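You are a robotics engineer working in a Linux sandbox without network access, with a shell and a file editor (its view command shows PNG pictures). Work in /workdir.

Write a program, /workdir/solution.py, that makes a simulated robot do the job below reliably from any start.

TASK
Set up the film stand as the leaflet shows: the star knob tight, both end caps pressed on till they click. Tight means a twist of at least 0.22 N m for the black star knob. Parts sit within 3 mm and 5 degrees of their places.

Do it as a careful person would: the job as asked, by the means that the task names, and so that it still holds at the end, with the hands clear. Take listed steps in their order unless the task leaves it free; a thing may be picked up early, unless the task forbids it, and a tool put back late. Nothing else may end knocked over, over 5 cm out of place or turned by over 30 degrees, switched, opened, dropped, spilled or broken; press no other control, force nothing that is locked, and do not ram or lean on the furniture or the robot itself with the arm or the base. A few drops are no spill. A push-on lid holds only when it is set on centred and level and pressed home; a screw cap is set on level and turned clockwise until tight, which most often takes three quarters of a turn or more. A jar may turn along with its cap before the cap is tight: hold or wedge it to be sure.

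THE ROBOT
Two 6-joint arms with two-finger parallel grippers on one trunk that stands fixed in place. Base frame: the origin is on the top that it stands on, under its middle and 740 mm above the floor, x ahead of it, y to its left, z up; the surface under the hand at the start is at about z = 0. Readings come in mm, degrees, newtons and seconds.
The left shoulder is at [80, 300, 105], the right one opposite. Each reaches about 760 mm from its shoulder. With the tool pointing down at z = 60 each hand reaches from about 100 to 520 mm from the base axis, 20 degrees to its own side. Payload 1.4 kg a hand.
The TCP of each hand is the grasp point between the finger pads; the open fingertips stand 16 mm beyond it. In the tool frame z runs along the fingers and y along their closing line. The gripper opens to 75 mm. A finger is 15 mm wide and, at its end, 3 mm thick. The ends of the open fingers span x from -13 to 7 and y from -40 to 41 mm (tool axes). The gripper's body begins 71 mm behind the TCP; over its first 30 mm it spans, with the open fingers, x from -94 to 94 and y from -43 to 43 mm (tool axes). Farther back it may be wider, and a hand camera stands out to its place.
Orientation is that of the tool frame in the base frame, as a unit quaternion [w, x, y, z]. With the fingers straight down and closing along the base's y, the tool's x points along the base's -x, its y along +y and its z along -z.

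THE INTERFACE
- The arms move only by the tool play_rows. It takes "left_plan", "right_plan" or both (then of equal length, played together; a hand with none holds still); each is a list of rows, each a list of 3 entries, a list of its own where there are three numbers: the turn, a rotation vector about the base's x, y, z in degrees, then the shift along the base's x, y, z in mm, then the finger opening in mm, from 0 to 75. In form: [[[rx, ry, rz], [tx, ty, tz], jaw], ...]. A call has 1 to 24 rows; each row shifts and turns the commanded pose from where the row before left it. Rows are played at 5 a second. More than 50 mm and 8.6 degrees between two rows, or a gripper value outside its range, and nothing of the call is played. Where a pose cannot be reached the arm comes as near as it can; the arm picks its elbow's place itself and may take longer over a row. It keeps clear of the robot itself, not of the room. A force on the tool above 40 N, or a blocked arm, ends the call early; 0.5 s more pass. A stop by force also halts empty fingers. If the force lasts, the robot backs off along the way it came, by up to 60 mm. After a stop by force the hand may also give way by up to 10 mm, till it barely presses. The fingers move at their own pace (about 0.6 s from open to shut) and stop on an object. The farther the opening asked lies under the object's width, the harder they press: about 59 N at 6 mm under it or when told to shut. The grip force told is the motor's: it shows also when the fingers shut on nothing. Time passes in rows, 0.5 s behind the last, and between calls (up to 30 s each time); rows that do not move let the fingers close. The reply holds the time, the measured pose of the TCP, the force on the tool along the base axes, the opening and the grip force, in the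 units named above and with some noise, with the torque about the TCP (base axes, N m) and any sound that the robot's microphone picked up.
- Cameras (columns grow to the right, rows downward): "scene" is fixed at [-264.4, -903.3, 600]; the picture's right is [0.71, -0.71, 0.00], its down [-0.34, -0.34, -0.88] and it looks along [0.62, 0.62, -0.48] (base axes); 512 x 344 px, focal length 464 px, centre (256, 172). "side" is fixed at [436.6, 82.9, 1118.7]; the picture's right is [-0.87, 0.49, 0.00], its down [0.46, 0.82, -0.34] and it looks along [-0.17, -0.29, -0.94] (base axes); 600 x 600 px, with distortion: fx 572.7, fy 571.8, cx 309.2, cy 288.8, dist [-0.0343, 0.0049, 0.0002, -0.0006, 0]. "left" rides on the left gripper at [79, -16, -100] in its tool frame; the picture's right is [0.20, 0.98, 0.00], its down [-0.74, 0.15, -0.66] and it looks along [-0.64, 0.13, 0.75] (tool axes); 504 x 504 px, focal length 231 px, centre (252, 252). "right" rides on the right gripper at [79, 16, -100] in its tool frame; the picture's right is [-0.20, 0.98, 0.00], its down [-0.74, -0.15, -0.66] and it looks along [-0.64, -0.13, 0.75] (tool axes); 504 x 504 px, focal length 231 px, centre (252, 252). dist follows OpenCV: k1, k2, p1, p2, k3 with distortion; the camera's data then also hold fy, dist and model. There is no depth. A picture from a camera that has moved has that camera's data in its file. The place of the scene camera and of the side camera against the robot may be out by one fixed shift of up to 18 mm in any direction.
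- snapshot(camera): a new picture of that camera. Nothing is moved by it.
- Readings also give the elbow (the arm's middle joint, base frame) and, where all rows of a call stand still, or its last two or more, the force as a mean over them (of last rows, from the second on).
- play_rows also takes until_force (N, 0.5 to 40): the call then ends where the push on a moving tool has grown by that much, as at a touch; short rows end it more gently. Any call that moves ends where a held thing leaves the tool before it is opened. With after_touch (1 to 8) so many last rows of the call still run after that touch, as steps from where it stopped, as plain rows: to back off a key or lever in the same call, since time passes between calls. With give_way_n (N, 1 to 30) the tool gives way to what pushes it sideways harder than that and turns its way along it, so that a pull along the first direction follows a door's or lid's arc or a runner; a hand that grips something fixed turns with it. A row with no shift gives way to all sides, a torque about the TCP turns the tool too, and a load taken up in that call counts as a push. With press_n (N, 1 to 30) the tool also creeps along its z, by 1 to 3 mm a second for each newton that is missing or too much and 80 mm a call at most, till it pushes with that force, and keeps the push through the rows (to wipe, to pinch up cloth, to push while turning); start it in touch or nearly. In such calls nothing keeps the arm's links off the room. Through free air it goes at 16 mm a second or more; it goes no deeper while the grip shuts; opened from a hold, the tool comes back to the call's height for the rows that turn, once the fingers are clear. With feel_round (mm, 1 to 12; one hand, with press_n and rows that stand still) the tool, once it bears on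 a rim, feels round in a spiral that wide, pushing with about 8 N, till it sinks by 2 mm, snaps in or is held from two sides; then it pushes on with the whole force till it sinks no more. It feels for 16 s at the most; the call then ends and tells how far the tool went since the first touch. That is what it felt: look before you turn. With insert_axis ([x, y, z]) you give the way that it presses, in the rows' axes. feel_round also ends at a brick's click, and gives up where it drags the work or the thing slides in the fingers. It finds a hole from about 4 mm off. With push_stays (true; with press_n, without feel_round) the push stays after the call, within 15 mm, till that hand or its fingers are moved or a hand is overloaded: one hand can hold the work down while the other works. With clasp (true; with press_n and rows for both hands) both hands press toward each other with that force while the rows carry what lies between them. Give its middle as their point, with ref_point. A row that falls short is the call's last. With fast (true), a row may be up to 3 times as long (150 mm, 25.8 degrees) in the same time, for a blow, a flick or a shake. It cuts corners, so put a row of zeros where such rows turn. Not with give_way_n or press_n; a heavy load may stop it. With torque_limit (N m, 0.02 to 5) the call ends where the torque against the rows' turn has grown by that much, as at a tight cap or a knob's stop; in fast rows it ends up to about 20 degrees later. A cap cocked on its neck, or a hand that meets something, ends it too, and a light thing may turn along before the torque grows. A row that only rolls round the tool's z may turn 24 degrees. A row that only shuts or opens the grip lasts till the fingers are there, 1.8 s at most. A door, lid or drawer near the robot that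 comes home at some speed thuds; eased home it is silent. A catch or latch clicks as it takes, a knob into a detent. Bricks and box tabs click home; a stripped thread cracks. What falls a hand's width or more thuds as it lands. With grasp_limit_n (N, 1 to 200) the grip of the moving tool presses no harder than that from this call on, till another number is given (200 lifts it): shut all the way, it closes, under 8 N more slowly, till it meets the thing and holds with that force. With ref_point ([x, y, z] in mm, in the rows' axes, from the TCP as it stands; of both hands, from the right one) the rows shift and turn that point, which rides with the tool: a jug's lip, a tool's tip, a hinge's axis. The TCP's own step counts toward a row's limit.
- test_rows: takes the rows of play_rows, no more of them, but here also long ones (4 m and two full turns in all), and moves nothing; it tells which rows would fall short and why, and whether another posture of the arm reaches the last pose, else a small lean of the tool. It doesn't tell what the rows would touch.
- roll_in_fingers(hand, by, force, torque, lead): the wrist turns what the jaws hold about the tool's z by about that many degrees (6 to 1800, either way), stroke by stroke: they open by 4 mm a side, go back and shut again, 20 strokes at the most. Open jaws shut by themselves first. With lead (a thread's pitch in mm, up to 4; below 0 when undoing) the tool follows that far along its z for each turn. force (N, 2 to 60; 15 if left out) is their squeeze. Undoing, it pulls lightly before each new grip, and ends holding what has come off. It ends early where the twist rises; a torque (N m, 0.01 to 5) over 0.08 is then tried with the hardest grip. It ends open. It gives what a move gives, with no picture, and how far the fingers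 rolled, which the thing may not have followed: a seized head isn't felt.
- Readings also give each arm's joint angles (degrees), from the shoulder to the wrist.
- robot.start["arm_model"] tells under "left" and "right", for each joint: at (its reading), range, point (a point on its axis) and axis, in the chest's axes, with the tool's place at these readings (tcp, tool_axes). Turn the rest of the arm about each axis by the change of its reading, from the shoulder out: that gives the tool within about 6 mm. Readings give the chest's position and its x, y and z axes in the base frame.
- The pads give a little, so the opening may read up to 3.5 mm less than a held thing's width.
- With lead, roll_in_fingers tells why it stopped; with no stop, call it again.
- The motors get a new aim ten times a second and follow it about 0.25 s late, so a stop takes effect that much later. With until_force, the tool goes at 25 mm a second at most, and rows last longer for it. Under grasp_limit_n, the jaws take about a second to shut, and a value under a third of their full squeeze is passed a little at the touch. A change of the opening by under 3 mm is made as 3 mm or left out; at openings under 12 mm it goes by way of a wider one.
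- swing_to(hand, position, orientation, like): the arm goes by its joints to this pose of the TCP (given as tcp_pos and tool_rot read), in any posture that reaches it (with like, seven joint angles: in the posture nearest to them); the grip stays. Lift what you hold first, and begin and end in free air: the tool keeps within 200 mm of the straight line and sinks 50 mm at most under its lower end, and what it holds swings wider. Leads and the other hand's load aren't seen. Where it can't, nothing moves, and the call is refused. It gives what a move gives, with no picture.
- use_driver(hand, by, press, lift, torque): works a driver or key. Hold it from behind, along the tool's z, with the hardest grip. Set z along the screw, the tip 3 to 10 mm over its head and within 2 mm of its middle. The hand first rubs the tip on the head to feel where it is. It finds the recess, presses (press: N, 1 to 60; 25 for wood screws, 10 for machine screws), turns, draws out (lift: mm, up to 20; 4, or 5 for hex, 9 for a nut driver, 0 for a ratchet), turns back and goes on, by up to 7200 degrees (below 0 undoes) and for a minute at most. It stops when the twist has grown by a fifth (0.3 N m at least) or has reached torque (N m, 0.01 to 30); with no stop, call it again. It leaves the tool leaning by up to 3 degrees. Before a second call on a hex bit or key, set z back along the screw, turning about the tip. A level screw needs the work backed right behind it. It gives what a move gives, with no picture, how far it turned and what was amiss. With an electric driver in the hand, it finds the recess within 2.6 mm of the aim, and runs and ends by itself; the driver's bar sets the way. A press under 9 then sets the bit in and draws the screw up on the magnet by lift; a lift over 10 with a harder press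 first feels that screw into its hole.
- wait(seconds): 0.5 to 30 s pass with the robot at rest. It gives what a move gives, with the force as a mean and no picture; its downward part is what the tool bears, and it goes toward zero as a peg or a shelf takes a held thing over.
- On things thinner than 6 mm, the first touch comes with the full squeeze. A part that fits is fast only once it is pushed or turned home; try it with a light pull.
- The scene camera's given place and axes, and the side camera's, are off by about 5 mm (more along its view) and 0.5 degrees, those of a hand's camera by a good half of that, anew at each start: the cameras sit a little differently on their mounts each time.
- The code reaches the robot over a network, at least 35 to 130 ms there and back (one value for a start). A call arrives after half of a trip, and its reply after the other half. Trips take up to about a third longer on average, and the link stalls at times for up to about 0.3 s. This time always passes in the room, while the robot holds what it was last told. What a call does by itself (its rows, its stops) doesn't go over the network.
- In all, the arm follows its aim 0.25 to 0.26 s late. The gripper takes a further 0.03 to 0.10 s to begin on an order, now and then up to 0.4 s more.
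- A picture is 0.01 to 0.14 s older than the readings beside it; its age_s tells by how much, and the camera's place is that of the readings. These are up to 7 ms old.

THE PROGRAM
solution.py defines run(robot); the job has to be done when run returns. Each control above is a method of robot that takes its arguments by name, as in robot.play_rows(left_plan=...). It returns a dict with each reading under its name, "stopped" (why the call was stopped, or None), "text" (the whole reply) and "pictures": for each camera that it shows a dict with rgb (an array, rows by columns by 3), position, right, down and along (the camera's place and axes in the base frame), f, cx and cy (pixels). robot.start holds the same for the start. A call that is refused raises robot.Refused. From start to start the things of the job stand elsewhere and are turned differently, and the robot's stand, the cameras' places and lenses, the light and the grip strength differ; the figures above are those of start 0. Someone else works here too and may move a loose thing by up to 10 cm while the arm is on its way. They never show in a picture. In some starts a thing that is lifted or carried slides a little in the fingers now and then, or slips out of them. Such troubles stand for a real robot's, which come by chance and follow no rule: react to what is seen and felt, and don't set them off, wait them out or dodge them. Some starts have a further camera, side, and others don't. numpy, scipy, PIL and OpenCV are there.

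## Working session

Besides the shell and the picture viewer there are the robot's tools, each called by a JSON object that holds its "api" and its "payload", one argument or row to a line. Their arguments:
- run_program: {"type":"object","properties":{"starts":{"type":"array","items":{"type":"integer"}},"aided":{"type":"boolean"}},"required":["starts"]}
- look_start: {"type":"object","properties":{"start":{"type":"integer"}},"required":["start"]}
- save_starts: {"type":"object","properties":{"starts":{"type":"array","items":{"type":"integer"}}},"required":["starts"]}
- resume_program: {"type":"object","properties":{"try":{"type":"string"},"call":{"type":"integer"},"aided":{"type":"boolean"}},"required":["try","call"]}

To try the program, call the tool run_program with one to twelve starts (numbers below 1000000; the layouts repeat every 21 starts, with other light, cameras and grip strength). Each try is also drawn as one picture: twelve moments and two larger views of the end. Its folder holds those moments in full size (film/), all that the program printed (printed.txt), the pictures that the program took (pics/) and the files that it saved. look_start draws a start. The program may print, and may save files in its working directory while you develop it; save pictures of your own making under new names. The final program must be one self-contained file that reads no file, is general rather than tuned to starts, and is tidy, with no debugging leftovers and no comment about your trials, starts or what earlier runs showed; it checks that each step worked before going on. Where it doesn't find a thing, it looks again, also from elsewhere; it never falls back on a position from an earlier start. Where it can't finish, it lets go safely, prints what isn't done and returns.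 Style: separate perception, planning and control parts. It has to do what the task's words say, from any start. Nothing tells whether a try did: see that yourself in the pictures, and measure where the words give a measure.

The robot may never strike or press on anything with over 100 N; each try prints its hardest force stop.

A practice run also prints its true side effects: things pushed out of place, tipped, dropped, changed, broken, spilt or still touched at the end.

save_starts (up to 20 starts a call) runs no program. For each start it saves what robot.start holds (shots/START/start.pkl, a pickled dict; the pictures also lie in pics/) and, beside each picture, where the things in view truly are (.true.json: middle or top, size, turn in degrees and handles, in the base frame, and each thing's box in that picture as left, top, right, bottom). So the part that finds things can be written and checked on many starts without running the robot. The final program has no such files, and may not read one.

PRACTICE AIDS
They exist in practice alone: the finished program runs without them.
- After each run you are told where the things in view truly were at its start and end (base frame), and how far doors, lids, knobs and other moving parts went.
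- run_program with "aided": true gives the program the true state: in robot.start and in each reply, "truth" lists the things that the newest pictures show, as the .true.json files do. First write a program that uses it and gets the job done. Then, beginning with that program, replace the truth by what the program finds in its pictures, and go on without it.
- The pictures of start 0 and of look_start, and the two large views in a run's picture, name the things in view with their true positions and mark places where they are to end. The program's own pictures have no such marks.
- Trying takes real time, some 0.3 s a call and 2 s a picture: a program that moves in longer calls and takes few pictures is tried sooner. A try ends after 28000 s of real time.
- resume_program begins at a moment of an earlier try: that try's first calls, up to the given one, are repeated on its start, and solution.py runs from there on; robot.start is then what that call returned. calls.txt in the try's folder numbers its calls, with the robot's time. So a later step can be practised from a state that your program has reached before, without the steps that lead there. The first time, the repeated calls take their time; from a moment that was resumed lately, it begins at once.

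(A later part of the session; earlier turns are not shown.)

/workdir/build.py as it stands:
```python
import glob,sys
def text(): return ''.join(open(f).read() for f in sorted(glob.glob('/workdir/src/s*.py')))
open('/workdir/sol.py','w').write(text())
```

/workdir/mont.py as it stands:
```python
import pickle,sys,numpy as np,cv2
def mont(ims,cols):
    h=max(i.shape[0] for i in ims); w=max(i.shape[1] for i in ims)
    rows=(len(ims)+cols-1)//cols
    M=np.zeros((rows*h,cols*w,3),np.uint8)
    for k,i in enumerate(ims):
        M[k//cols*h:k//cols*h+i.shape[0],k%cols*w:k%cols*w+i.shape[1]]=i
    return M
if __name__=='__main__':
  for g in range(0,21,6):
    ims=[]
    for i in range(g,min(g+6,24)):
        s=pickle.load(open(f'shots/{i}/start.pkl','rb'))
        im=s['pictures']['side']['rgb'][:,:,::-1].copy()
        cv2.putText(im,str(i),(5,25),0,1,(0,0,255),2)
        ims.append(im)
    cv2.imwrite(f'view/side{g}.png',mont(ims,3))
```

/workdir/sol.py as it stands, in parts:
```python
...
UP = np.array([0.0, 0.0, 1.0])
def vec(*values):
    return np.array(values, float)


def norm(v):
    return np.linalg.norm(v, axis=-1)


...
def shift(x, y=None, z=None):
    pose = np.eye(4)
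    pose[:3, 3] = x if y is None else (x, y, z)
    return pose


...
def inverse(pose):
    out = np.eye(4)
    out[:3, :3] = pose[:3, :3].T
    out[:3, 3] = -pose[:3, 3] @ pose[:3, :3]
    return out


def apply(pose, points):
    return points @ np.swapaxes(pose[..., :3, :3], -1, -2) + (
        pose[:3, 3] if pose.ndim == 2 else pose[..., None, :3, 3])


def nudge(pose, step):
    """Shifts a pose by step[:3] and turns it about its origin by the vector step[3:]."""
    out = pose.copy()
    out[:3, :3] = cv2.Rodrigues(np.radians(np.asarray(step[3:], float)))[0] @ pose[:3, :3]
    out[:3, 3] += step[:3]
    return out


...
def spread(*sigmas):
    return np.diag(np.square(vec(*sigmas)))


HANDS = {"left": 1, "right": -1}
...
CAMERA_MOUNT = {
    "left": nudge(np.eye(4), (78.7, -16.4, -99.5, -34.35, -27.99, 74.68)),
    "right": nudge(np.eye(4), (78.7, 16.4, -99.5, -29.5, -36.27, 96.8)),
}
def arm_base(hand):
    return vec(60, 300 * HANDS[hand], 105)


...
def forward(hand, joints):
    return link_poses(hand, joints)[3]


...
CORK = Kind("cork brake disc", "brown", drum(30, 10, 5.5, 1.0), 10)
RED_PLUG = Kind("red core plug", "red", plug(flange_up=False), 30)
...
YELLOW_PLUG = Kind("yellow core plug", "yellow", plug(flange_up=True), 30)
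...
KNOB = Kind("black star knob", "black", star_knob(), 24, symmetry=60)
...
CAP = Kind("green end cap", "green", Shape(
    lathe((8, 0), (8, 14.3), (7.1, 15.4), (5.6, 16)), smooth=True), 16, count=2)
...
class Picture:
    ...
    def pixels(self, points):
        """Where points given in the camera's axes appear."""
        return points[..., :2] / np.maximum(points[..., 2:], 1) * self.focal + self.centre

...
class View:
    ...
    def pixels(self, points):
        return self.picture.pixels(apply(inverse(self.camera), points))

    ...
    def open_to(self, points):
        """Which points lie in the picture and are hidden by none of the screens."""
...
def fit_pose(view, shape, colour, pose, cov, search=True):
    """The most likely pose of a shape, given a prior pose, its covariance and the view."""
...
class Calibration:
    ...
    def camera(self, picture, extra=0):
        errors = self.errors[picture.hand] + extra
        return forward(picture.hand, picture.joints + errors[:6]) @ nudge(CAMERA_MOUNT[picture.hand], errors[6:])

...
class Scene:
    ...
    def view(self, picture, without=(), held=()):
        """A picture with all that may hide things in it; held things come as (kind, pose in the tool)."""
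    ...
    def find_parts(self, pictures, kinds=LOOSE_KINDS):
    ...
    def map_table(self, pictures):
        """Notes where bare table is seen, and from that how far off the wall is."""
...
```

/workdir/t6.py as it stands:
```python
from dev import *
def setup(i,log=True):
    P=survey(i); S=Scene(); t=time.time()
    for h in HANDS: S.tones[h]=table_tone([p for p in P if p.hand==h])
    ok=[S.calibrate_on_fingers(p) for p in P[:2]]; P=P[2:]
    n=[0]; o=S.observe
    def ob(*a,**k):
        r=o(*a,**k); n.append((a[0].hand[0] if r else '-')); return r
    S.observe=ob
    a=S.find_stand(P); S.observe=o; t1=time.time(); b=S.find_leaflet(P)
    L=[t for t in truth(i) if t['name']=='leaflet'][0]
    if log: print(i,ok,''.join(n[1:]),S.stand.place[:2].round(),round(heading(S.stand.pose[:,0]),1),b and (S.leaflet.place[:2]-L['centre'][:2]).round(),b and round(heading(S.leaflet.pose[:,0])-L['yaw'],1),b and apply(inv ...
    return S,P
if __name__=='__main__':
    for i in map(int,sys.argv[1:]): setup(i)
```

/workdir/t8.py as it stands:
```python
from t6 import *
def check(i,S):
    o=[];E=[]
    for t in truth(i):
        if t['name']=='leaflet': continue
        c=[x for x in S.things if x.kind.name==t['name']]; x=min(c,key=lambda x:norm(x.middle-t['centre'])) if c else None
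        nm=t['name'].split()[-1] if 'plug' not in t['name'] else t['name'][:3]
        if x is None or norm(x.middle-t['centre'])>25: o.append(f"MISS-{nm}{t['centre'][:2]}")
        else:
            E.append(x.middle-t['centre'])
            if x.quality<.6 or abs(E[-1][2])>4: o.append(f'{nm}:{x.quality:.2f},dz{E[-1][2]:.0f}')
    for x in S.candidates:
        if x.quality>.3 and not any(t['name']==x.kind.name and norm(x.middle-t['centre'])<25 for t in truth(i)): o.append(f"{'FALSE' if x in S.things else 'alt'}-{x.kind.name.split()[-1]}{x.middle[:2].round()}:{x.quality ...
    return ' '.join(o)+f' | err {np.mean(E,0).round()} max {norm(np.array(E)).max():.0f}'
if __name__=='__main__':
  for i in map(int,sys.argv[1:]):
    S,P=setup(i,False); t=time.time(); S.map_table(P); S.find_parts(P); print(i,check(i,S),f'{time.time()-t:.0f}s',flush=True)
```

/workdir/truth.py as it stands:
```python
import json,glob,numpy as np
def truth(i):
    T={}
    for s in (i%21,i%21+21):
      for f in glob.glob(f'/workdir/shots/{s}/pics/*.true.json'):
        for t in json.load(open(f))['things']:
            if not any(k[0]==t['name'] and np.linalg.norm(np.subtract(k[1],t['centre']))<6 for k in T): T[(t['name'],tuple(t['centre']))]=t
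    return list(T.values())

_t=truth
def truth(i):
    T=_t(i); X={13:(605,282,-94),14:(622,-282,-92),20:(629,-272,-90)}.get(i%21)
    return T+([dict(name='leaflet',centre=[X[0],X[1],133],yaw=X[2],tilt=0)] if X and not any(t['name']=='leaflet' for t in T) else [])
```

```bash
cd /workdir; cat > t9.py <<'E'
from t8 import *
from scipy.optimize import least_squares
def data(i):
    S,P=setup(i,False); S.map_table(P); S.find_parts(P,(RED_PLUG,YELLOW_PLUG,CORK,CAP,KNOB)); O=[]
    for x in S.things:
        t=min([t for t in truth(i) if t['name']==x.kind.name],key=lambda t:norm(x.middle-t['centre']))
        for p in P:
            v=S.view(p,[x])
            if v.open_to(apply(x.pose,x.kind.shape.corners)).mean()<.9 or norm(v.camera[:3,3]-x.place)>700: continue
            f=fit_pose(v,x.kind.shape,x.kind.colour,x.pose,spread(6,6,3,.5,.5,5))
            if f.quality>.6: O.append((p.hand,p.joints,np.array(t['centre']),v.pixels(apply(f.pose,UP*x.kind.height/2)[None])[0]))
    return O,S.calibration.errors
for i in map(int,sys.argv[1:]):
    O,E=data(i); pickle.dump((O,E),open(f'view/ba{i}.pkl','wb'))
E
cat > t10.py <<'E'
from dev import *
from scipy.optimize import least_squares
for i in (1,2,4,5,8,10,14,0):
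    O,E=pickle.load(open(f'view/ba{i}.pkl','rb'))
    for h in HANDS:
        L=[o for o in O if o[0]==h]
        if len(L)<10: continue
        def res(x,w):
            r=[]
            for _,q,X,uv in L:
                C=nudge(shift(arm_base(h)),x[12:])@shift(-arm_base(h))@forward(h,q+x[:6])@nudge(CAMERA_MOUNT[h],x[6:12]); u=apply(inverse(C),X); r.append((u[:2]/u[2]*230.7+251.5-uv)/.5)
            return np.r_[np.ravel(r),x[:6]/1.5,(x[6:12]-E[h][6:])/[.4,.4,.4,.2,.2,.2],x[12:]*w]
        o=''
        for w in (1e3,vec(.2,.2,.2,2,2,1e3)):
            r=least_squares(res,np.zeros(18),args=(w,),loss='soft_l1'); o+=f' rms {np.sqrt(np.mean(r.fun[:-18]**2))*.5:.2f} {r.x[:6].round(1)}'
        print(i,h[0],len(L),'ekf',E[h][:6].round(1),o,r.x[12:17].round(1))
E
export OMP_NUM_THREADS=1; (python -W ignore t9.py 1 2 4 5 & sleep 1; python -W ignore t9.py 8 10 14 0; wait); python t10.py
```

```text
1 l 33 ekf [ 0.3 -0.2  0.1  3.3  2.6  0.8]  rms 4.26 [-1.2  2.7 -0.6  1.7  3.1 -0.1] rms 0.48 [-0.8  0.4  0.9  2.7  2.4  0.3] [14.1 -4.1  0.5  0.7 -0.7]
1 r 17 ekf [ 0.8  0.3 -0.6  0.9  0.7 -2.9]  rms 0.68 [-4.6 -3.3  4.9 -1.8  3.9 -0.8] rms 0.44 [-1.3 -1.   1.2  0.3  1.8 -3.3] [ 4.1 -3.9 -9.9  0.7 -0.2]
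2 l 31 ekf [ 0.2 -0.  -0.1  3.7  1.6  1.8]  rms 4.18 [ 1.5  5.9 -5.9  5.3  0.4 -0.1] rms 0.36 [-1.   0.4  1.6  2.5  2.   2.1] [11.9 -0.9 -1.1 -0.3 -1.9]
2 r 18 ekf [ 1.7  0.4  0.2  2.1 -2.1  0.3]  rms 2.73 [ 1.1  1.  -0.4  1.9 -2.7 -0.2] rms 0.31 [ 1.1 -0.3  1.9  1.5 -1.8  0. ] [ 8.2  1.4 -2.9  0.1 -1.6]
4 l 29 ekf [-1.4  0.5 -1.3 -3.7  0.6 -0.1]  rms 4.80 [ 0.7 -3.9  1.6 -2.8 -1.5 -1.3] rms 0.58 [-0.7  0.9 -0.5 -4.3  0.7 -0.2] [-22.3  -0.8  -0.    0.2  -0.9]
4 r 20 ekf [-0.4  0.1 -0.2 -2.9 -0.  -1.1]  rms 1.68 [ 1.  -3.2  2.5 -3.1  0.4 -1.4] rms 0.58 [ 0.2 -0.1 -0.2 -2.8  0.4 -1.1] [-11.9  -2.2  -2.9  -0.2  -0.8]
5 l 37 ekf [-1.2  0.3 -1.2 -2.7 -0.4 -1.7]  rms 3.54 [-1.3 -3.2  1.1 -2.1  0.1 -0.8] rms 0.56 [-0.4  0.9 -0.2 -3.6 -0.4 -1.6] [-17.7   1.1  -1.5  -0.1  -1.4]
5 r 13 ekf [-0.4 -0.1 -0.4 -0.5 -0.5  0.1]  rms 0.68 [ 0.8 -2.3  2.3 -1.5 -0.2 -0.2] rms 0.59 [ 0.5 -0.6  0.1 -0.7 -0.1 -0.1] [-4.  -2.8 -3.4 -0.  -0.5]
8 l 27 ekf [-1.6  0.3 -0.9 -2.1 -0.9  1.9]  rms 2.51 [-0.5 -6.3  4.5 -2.9 -0.3  2.6] rms 0.36 [-0.5  0.1 -0.6 -2.2 -0.9  1.9] [-12.    5.6  -0.7   0.2  -0.4]
8 r 12 ekf [ 0.9 -0.7  0.3 -0.3 -2.1 -0.4]  rms 0.58 [ 0.3 -1.5  1.9 -1.8 -0.3  0.7] rms 0.38 [ 0.2  0.1  0.3 -0.9 -0.3  0.7] [-2.   1.1 -3.4  0.3 -0.9]
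10 l 11 ekf [-1.9  0.6  0.2  1.5  1.7 -0.6]  rms 1.02 [ 1.4  1.4  0.6  0.7  0.3 -1.4] rms 0.23 [-0.8  0.7  0.6  1.5  1.  -0. ] [ 8.8 -0.3  1.5  0.2 -0.5]
10 r 32 ekf [-0.9 -0.6  0.4  3.7  0.8  0.4]  rms 4.42 [ 6.   5.8 -5.1  4.7 -3.2 -3.3] rms 0.49 [-0.2  1.   1.4  2.7  1.1  1.1] [13.3  0.3  0.6 -0.1 -1.7]
14 l 16 ekf [-2.5 -0.2 -1.3 -2.6 -1.   0.2]  rms 3.33 [ 0.8 -2.2  3.7 -5.9 -3.2 -2.3] rms 0.56 [-0.1  0.1 -0.9 -4.3 -1.6 -0.7] [-20.1   5.4  -0.5   0.2   0.4]
14 r 27 ekf [-1.1 -0.1 -0.5  1.1  0.   1.1]  rms 0.60 [-0.5  0.1 -0.3  0.8  0.5  1.7] rms 0.33 [ 0.4  0.1  0.4  0.5 -0.1  1. ] [ 1.2 -0.7  0.5  0.4 -0.3]
0 l 10 ekf [-1.7  0.2 -1.1  0.1  1.1  2. ]  rms 0.59 [-0.8 -0.3 -0.6 -0.1  0.8  1.6] rms 0.27 [-0.2  0.6 -0.5 -0.7  0.4  1.2] [-3.9  1.5  1.5  0.1 -0.6]
0 r 25 ekf [-0.8 -0.1 -0.3  1.9  0.6 -1.3]  rms 1.60 [ 0.4  1.1 -0.3  1.2  0.  -1.6] rms 0.45 [ 0.2  0.4  0.5  1.3  0.5 -1.4] [ 5.  -3.2  1.   0.5 -0.5]
```

```bash
cd /workdir; cat > t10.py <<'E'
from dev import *
from scipy.optimize import least_squares
HOME=vec(0,25,72,83,0,0); A=[]
for i in (1,2,4,5,8,10,14,0):
    O,E=pickle.load(open(f'view/ba{i}.pkl','rb'))
    for h in HANDS:
        L=[o for o in O if o[0]==h]
        if len(L)<24: continue
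        def res(x,w):
            r=[]; c=forward(h,HOME)[:3,3]-forward(h,HOME+x[:6])[:3,3]
            for _,q,X,uv in L:
                C=shift(c)@nudge(shift(arm_base(h)),x[12:18])@shift(-arm_base(h))@forward(h,q+x[:6])@nudge(CAMERA_MOUNT[h],x[6:12]); u=apply(inverse(C),X); r.append((u[:2]/u[2]*(230.7+x[18])+251.5-uv)/.4)
            return np.r_[np.ravel(r),x[:6]/[1,1,1,3,2,2],(x[6:12]-E[h][6:])/[.4,.4,.4,.2,.2,.2],x[12:]*w]
        o=''
        for w in (1e3,vec(.2,.2,.2,1e3,1e3,1e3,1e3),vec(.2,.2,.2,1,1,1e3,1e3),vec(.2,.2,.2,1e3,1e3,1e3,.3)):
            r=least_squares(res,np.zeros(19),args=(w,),loss='soft_l1'); o+=f' | {np.median(np.abs(r.fun[:-19]))*.4*1.48:.2f} {r.x[12:][np.ones(7)*w<10].round(1)}'
            if len(o)<45: q=r.x[:6].round(1)
        print(i,h[0],len(L),q,o)
E
python t10.py
```

```text
1 l 33 [-2.5 -0.4 -0.   3.6  3.5  1.5]  | 0.59 [] | 0.41 [ 1.3 -7.1  2.4] | 0.36 [ 0.5 -1.9 -1.8  0.8 -0.7] | 0.37 [ 1.7 -6.9  0.9 -1. ]
2 l 31 [-1.8  0.   0.1  3.7  2.5  2.7]  | 0.44 [] | 0.45 [ 0.3 -5.8  2.5] | 0.24 [-2.5 -2.4 -7.4 -0.3 -1.9] | 0.45 [ 0.3 -5.8  2.5 -0. ]
4 l 29 [-1.2  0.2 -0.1 -4.4  1.   0. ]  | 0.64 [] | 0.57 [-1.  -4.4 -0.8] | 0.47 [-2.8 -2.5 -6.   0.1 -1. ] | 0.59 [-1.2 -4.6 -0.3  0.3]
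5 l 37 [-0.9  0.  -0.2 -3.4 -0.  -1.3]  | 0.40 [] | 0.42 [-0.1 -3.2  1.2] | 0.38 [-2.  -0.5 -8.4 -0.1 -1.5] | 0.38 [ 0.3 -2.3 -0.1 -0.9]
8 l 27 [-0.3 -0.6 -0.5 -2.  -1.1  1.7]  | 0.36 [] | 0.28 [-0.8 -0.2  2.5] | 0.24 [-1.5 -1.3 -1.   0.2 -0.6] | 0.27 [-0.9 -0.   3.1  0.4]
10 r 32 [ 1.3  0.1  0.1  3.8  0.1 -0. ]  | 0.67 [] | 0.73 [0.5 7.4 2. ] | 0.31 [-1.7  1.4 -7.6 -0.1 -1.7] | 0.74 [0.4 7.3 2.2 0.2]
14 r 27 [-0.1 -0.2 -0.2  1.   0.3  1.4]  | 0.21 [] | 0.22 [-1.8 -0.5  2.4] | 0.24 [-2.   0.4 -1.2  0.4 -0.3] | 0.19 [-2.  -0.3  3.   0.4]
0 r 25 [ 0.1  0.1  0.1  1.7  0.5 -1.3]  | 0.37 [] | 0.43 [-1.4  0.9  2.1] | 0.33 [-1.8  0.3 -2.1  0.5 -0.5] | 0.44 [-1.5  1.2  2.6  0.4]
```

```bash
cd /workdir && ls && wc -l src/*
```

```text
__pycache__
all.sh
build.py
cal1.pkl
cal1.py
cal2.py
cal3.py
crop.py
dev.py
fing.py
kin.py
mont.py
o1
o2
ov.py
pics
platepos.py
rect.py
runs
shots
sol.py
solution.py
src
start0
t1.py
t10.py
t2.py
t3.py
t4.py
t5.py
t6.py
t7.py
t8.py
t9.py
truth.py
view
xlib.py
  162 src/s1_geometry.py
  218 src/s2_models.py
  231 src/s3_vision.py
  274 src/s4_scene.py
  885 total
```

```bash
cd /workdir && cat src/s1_geometry.py src/s2_models.py
```

```text
"""Sets up the film stand as its leaflet shows.

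Units are millimetres, degrees, newtons and seconds; a pose is a 4 x 4 matrix.
The file has six parts: geometry, models, perception, planning, control and the task.
"""
import itertools
from dataclasses import dataclass, field
from functools import cached_property, lru_cache

import cv2
import numpy as np
from scipy import ndimage
from scipy.cluster.vq import kmeans2
from scipy.linalg import block_diag
from scipy.spatial import ConvexHull
from scipy.spatial.transform import Rotation


# ======================================================================================
# Geometry and the arms' kinematics
# ======================================================================================

UP = np.array([0.0, 0.0, 1.0])


def vec(*values):
    return np.array(values, float)


def norm(v):
    return np.linalg.norm(v, axis=-1)


def wrap(angle, period=360.0):
    return (angle + period / 2) % period - period / 2


def heading(v):
    return np.degrees(np.arctan2(v[1], v[0]))


def direction(yaw):
    return vec(np.cos(np.radians(yaw)), np.sin(np.radians(yaw)), 0)


def angle_between(a, b):
    return np.degrees(np.arccos(np.clip(a @ b / (norm(a) * norm(b)), -1, 1)))


def shift(x, y=None, z=None):
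    pose = np.eye(4)
    pose[:3, 3] = x if y is None else (x, y, z)
    return pose


def turn(axis, angle):
    """A rotation about the x (0), y (1) or z (2) axis; many at once for many angles."""
    a = np.radians(angle)
    pose = np.zeros(np.shape(a) + (4, 4))
    i, j = (axis + 1) % 3, (axis + 2) % 3
    pose[..., axis, axis] = pose[..., 3, 3] = 1
    pose[..., i, i] = pose[..., j, j] = np.cos(a)
    pose[..., j, i] = np.sin(a)
    pose[..., i, j] = -np.sin(a)
    return pose


def inverse(pose):
    out = np.eye(4)
    out[:3, :3] = pose[:3, :3].T
    out[:3, 3] = -pose[:3, 3] @ pose[:3, :3]
    return out


def apply(pose, points):
    return points @ np.swapaxes(pose[..., :3, :3], -1, -2) + (
        pose[:3, 3] if pose.ndim == 2 else pose[..., None, :3, 3])


def nudge(pose, step):
    """Shifts a pose by step[:3] and turns it about its origin by the vector step[3:]."""
    out = pose.copy()
    out[:3, :3] = cv2.Rodrigues(np.radians(np.asarray(step[3:], float)))[0] @ pose[:3, :3]
    out[:3, 3] += step[:3]
    return out


def difference(pose, start):
    """The step that nudges start onto pose."""
    spin = Rotation.from_matrix(pose[:3, :3] @ start[:3, :3].T).as_rotvec(degrees=True)
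    return np.r_[pose[:3, 3] - start[:3, 3], spin]


def raised(pose, height):
    return shift(0, 0, height) @ pose


def spread(*sigmas):
    return np.diag(np.square(vec(*sigmas)))


HANDS = {"left": 1, "right": -1}
UPPER_ARM, FOREARM, WRIST = 264.0, vec(245, 0, 60), 74.0
TCP_FROM_WRIST = vec(44, 0, 166.4)
POINTING_DOWN = np.diag([-1.0, 1.0, -1.0, 1.0])
JOINT_LIMITS = {
    "left": (vec(-173, -88, 2, -88, -88, -118), vec(148, 118, 175, 88, 88, 118)),
    "right": (vec(-148, -88, 2, -88, -88, -118), vec(173, 118, 175, 88, 88, 118)),
}
CAMERA_MOUNT = {
    "left": nudge(np.eye(4), (78.7, -16.4, -99.5, -34.35, -27.99, 74.68)),
    "right": nudge(np.eye(4), (78.7, 16.4, -99.5, -29.5, -36.27, 96.8)),
}


def arm_base(hand):
    return vec(60, 300 * HANDS[hand], 105)


def bearing(hand, point):
    return heading(point - arm_base(hand))


def tool_pose(point, yaw, tilt):
    """The tool at a point, its closing line level, its fingers leaning by tilt toward yaw."""
    return shift(point) @ turn(2, yaw) @ turn(1, -tilt) @ POINTING_DOWN


def link_poses(hand, joints):
    """Poses of the upper arm, forearm, wrist and tool; the joints may be many sets."""
    q = np.moveaxis(np.asarray(joints, float), -1, 0)
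    upper = shift(arm_base(hand)) @ turn(2, q[0]) @ shift(20, 0, 0) @ turn(1, q[1])
    fore = upper @ shift(0, 0, UPPER_ARM) @ turn(1, q[2] - 90)
    wrist = fore @ shift(FOREARM) @ turn(1, q[3] - 90) @ shift(0, 0, -WRIST)
    tool = wrist @ turn(0, q[4]) @ turn(2, q[5]) @ POINTING_DOWN @ shift(TCP_FROM_WRIST)
    return upper, fore, wrist, tool


def forward(hand, joints):
    return link_poses(hand, joints)[3]


def solve_joints(hand, poses, margin=0.0):
    """The joints for one pose or many; NaN where a joint would come within margin of its end."""
    rot = poses[..., :3, :3]
    wrist = poses[..., :3, 3] - rot @ TCP_FROM_WRIST - arm_base(hand)
    yaw = np.degrees(np.arctan2(wrist[..., 1], wrist[..., 0]))
    m = turn(2, -yaw)[..., :3, :3] @ rot @ POINTING_DOWN[:3, :3]
    pitch = np.arctan2(m[..., 0, 2], m[..., 2, 2])
    out = norm(wrist[..., :2]) - 20 + WRIST * np.sin(pitch)
    up = wrist[..., 2] + WRIST * np.cos(pitch)
    fore = norm(FOREARM)
    cosine = (out ** 2 + up ** 2 - UPPER_ARM ** 2 - fore ** 2) / (2 * UPPER_ARM * fore)
    bend = np.arccos(np.where(np.abs(cosine) < np.cos(np.radians(5 * max(margin, 0))), cosine, np.nan))
    shoulder = np.arctan2(out, up) - np.arctan2(fore * np.sin(bend), UPPER_ARM + fore * np.cos(bend))
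    elbow = bend + np.arctan2(FOREARM[2], FOREARM[0])
    joints = np.degrees(np.stack([
        np.radians(yaw), shoulder, elbow, pitch + np.pi - shoulder - elbow,
        np.arcsin(np.clip(-m[..., 1, 2], -1, 1)), np.arctan2(m[..., 1, 0], m[..., 1, 1])], -1))
    low, high = JOINT_LIMITS[hand]
    valid = np.all((joints > low + margin) & (joints < high - margin), -1)
    return np.where(valid[..., None], joints, np.nan)


# ======================================================================================
# Models: the shapes of the parts, the stand and the robot
# ======================================================================================

def along_line(a, b, spacing):
    """Rows of a point, and the stretch of line that it stands for, from a to b."""
    count = max(1, round(norm(b - a) / spacing))
    return [(a + (b - a) * (k + 0.5) / count, (b - a) / count) for k in range(count)]


class Solid:
    """A convex body. An edge sample holds a point, a tangent and the normals on both sides."""

    def __init__(self, corners):
        corners = np.asarray(corners, float)
        hull = ConvexHull(corners)
        self.corners = corners[hull.vertices]
        self.planes = np.unique(hull.equations.round(5), axis=0)
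        self.middle = (corners.min(0) + corners.max(0)) / 2
        self.radius = norm(corners - self.middle).max()
        normals, edges = hull.equations[:, :3], []
        for face, others in enumerate(hull.neighbors):
            for k, other in enumerate(others):
                if face < other and normals[face] @ normals[other] < 0.9999:
                    ends = corners[np.delete(hull.simplices[face], k)]
                    edges += [(*sample, normals[face], normals[other])
                              for sample in along_line(*ends, max(1.5, self.radius / 40))]
        self.edges = np.array(edges)

    def distance(self, points):
        return (points @ self.planes[:, :3].T + self.planes[:, 3]).max(-1)

    def entry(self, eye, rays, swell):
        """At what multiple of each ray it enters the swollen body; infinity where it misses."""
        result = np.full(len(rays), np.inf)
        near = norm(np.cross(rays, self.middle - eye)) < (self.radius + 2 * abs(swell)) * norm(rays)
        if near.any():
            speed = rays[near] @ self.planes[:, :3].T + 1e-9
            reach = (swell - self.planes[:, 3] - self.planes[:, :3] @ eye) / speed
            enter = np.where(speed < 0, reach, 0).max(1)
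            leave = np.where(speed > 0, reach, np.inf).min(1)
            result[near] = np.where(enter < leave, enter, np.inf)
        return result


def circle(radius, z, at=(0, 0), sides=40):
    a = np.linspace(0, 2 * np.pi, sides, endpoint=False)
    return np.c_[at[0] + radius * np.cos(a), at[1] + radius * np.sin(a), np.full(sides, z)]


def lathe(*profile, at=(0, 0), sides=40):
    """A convex turned body from (radius, height) pairs."""
    return Solid(np.vstack([circle(radius, z, at, sides) for radius, z in profile]))


def block(xs, ys, zs):
    return Solid(list(itertools.product(xs, ys, zs)))


def rim(radius, z, facing=1, at=(0, 0)):
    """Edge samples round a hole in a level face."""
    points = circle(radius, z, at, max(16, int(4 * radius)))
    tangents = (np.roll(points, -1, 0) - np.roll(points, 1, 0)) / 2
    normals = np.tile(UP * facing, (len(points), 1))
    return np.stack([points, tangents, normals, normals], 1)


class Shape:
    """A thing made of convex bodies, with the rims of its holes. A smooth one shows no creases."""

    def __init__(self, *solids, rims=(), smooth=False):
        self.solids, self.smooth = solids, smooth
        self.edges = np.concatenate([solid.edges for solid in solids] + list(rims))
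        self.corners = np.vstack([solid.corners for solid in solids])
        self.radius = norm(self.corners[:, :2]).max()

    def distance(self, points):
        return np.min([solid.distance(points) for solid in self.solids], 0)

    def entry(self, eye, rays, swell):
        return np.min([solid.entry(eye, rays, swell) for solid in self.solids], 0)

    @cached_property
    def skin(self):
        """Points spread over the surface, for keeping clear of it."""
        spacing = np.clip(self.radius / 25, 3, 9)
        points = [self.edges[:, 0], self.corners]
        for solid in self.solids:
            low, high = solid.corners.min(0), solid.corners.max(0)
            axes = [np.linspace(a, b, int((b - a) / spacing) + 2) for a, b in zip(low, high)]
            grid = np.stack(np.meshgrid(*axes), -1).reshape(-1, 3)
            depth = solid.distance(grid)
            points.append(grid[(depth < 0.1) & (depth > -spacing)])
        points = np.vstack(points)
        return points[np.unique(np.round(points / spacing), axis=0, return_index=True)[1]]


@dataclass(frozen=True, eq=False)
class Kind:
    """A sort of thing. Its frame lies in the middle of its foot, as it stands in the assembly.

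    It looks the same after a turn by `symmetry` (0: any turn). The shapes follow the edges
    that a camera sees, which lie a little inside the rounded corners.
    """
    name: str
    colour: str
    shape: Shape
    height: float
    symmetry: float = 0.0
    count: int = 1


def drum(radius, height, hole, bevel):
    return Shape(lathe((radius, bevel), (radius, height - bevel)),
                 rims=[rim(hole, height - bevel), rim(hole, bevel, -1)])


def plug(flange_up):
    def level(z):
        return 30 - z if flange_up else z
    return Shape(lathe((27, level(0.5)), (27, level(9.5))),
                 lathe((18.5, level(9.5)), (18.5, level(18)), (15.5, level(30))),
                 rims=[rim(5.6, 29.5), rim(5.6, 0.5, -1)])


def star_knob():
    profile = ((6.8, 0.5), (8.3, 2), (8.3, 16), (6.8, 17.5))
    lobes = [Solid(np.vstack([circle(r, z, direction(yaw) * 16, 16) for r, z in profile] + [UP * 23]))
             for yaw in range(0, 360, 60)]
    return Shape(lathe((10, 0), (10, 21.5), (7.3, 24), sides=24), *lobes, smooth=True)


CORK = Kind("cork brake disc", "brown", drum(30, 10, 5.5, 1.0), 10)
RED_PLUG = Kind("red core plug", "red", plug(flange_up=False), 30)
FILM_ROLL = Kind("black film roll", "black", Shape(
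    lathe((27.8, 4), (27.8, 56)), lathe((22, 0), (22, 60)), rims=[rim(19.3, 60), rim(19.3, 0, -1)]), 60)
YELLOW_PLUG = Kind("yellow core plug", "yellow", plug(flange_up=True), 30)
RING = Kind("steel pressure ring", "pale", drum(16, 10, 5.5, 0.5), 10)
KNOB = Kind("black star knob", "black", star_knob(), 24, symmetry=60)
ROLLER = Kind("white guide roller", "pale", drum(11, 75, 4.5, 0.5), 75, count=2)
TIE_BAR = Kind("tie bar", "pale", Shape(block((-42, 42), (-12, 12), (0.5, 9.5)), rims=[
    rim(4.6, z, facing, (x, 0)) for x in (-30.1, 30.1) for z, facing in ((9.5, 1), (0.5, -1))]), 10, symmetry=180)
CAP = Kind("green end cap", "green", Shape(
    lathe((8, 0), (8, 14.3), (7.1, 15.4), (5.6, 16)), smooth=True), 16, count=2)
HOLDER = Kind("roller holder", "brown", Shape(block((-60, 60), (-30, 30), (0.5, 11.5)), *(
    lathe((3.5, 11.5), (3.5, 40), at=(x, 0), sides=12) for x in (-30, 30))), 40, symmetry=180)
LOOSE_KINDS = (HOLDER, RED_PLUG, YELLOW_PLUG, CORK, FILM_ROLL, KNOB, CAP, ROLLER, TIE_BAR, RING)

SPINDLE, PINS = vec(0, 55, 126), (vec(-20, -30, 108), vec(20, -75, 108))
STAND = Kind("film stand", "blue", Shape(block((-60, 60), (-115, 115), (0.7, 11)), *(
    lathe((radius, 11), (radius, top[2] - 1.1), (radius - 1.1, top[2]), at=top, sides=24)
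    for top, radius in ((SPINDLE, 4.7), (PINS[0], 3.85), (PINS[1], 3.85)))), 126, symmetry=360)


def prism(half_length, *section):
    return Solid([(x, y, z) for x in (-half_length, half_length) for y, z in section])


LEAFLET = Kind("leaflet", "paper", Shape(prism(210, (-96, 3), (-93, 1.5), (46, 263.5), (43, 265))), 265, symmetry=360)
LEAFLET_BULK = Shape(prism(210, (-97, 0), (-97, 4), (42, 266), (48, 266), (97, 0)))

FINGER_SECTIONS = ((16, -4.4, 2.7), (-11, -29.3, 7.5), (-24, -41.2, 12.9), (-42, -60, 20.6), (-51, -94, 24.5),
                   (-70, -94, 24.5))


def finger_solids(jaw, sections):
    """Both fingers between cross-sections, each given as its z, its farthest x and its thickness."""
    return [Solid([(x, side * (jaw / 2 + w), z) for z, far, thick in pair for x in (far, 6) for w in (0, thick)])
            for side in (1, -1) for pair in zip(sections, sections[1:])]


@lru_cache(maxsize=None)
def fingers(jaw):
    """The slender ends of the fingers in the tool's frame."""
    return Shape(*finger_solids(jaw, FINGER_SECTIONS[:3]), smooth=True)


@lru_cache(maxsize=None)
def palm(jaw):
    """The rest of the gripper in the tool's frame."""
    return Shape(*finger_solids(jaw, FINGER_SECTIONS[2:]), block((-94, 4), (-45, 45), (-100, -64)),
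                 lathe((33, -170), (33, -100), at=(-44, 0), sides=12))


@lru_cache(maxsize=None)
def hand_camera(hand):
    """The camera and its stick in the tool's frame."""
    lens = CAMERA_MOUNT[hand]
    body = apply(lens, np.array(list(itertools.product((-16, 16), (-16, 16), (-28, -1)))))
    stick = [(x, y + dy, z + dz) for x, y, z in ((-20, 0, -125), lens[:3, 3] - lens[:3, 2] * 18)
             for dy in (-7, 7) for dz in (-7, 7)]
    return Shape(Solid(body), Solid(stick))


ROBOT_FEET = Shape(
    *(block((22, 98), (y - 102, y + 102), (0, 4)) for y in (-300, 300)),
    *(lathe((48, 0), (48, 140), at=(60, y), sides=12) for y in (-300, 300)),
    lathe((54, 0), (54, 50), sides=16), lathe((42, 50), (42, 110), sides=12),
    Solid(np.vstack([circle(25, 100, sides=8), circle(25, 700, at=(-250, 0), sides=8)])))


@dataclass(eq=False)
class Thing:
    """A thing of the job and where it is believed to be."""
    kind: Kind
    pose: np.ndarray
    quality: float = 0.0
    fitted: bool = False

    @property
    def place(self):
        return self.pose[:3, 3]

    @property
    def middle(self):
        return apply(self.pose, UP * self.kind.height / 2)
```

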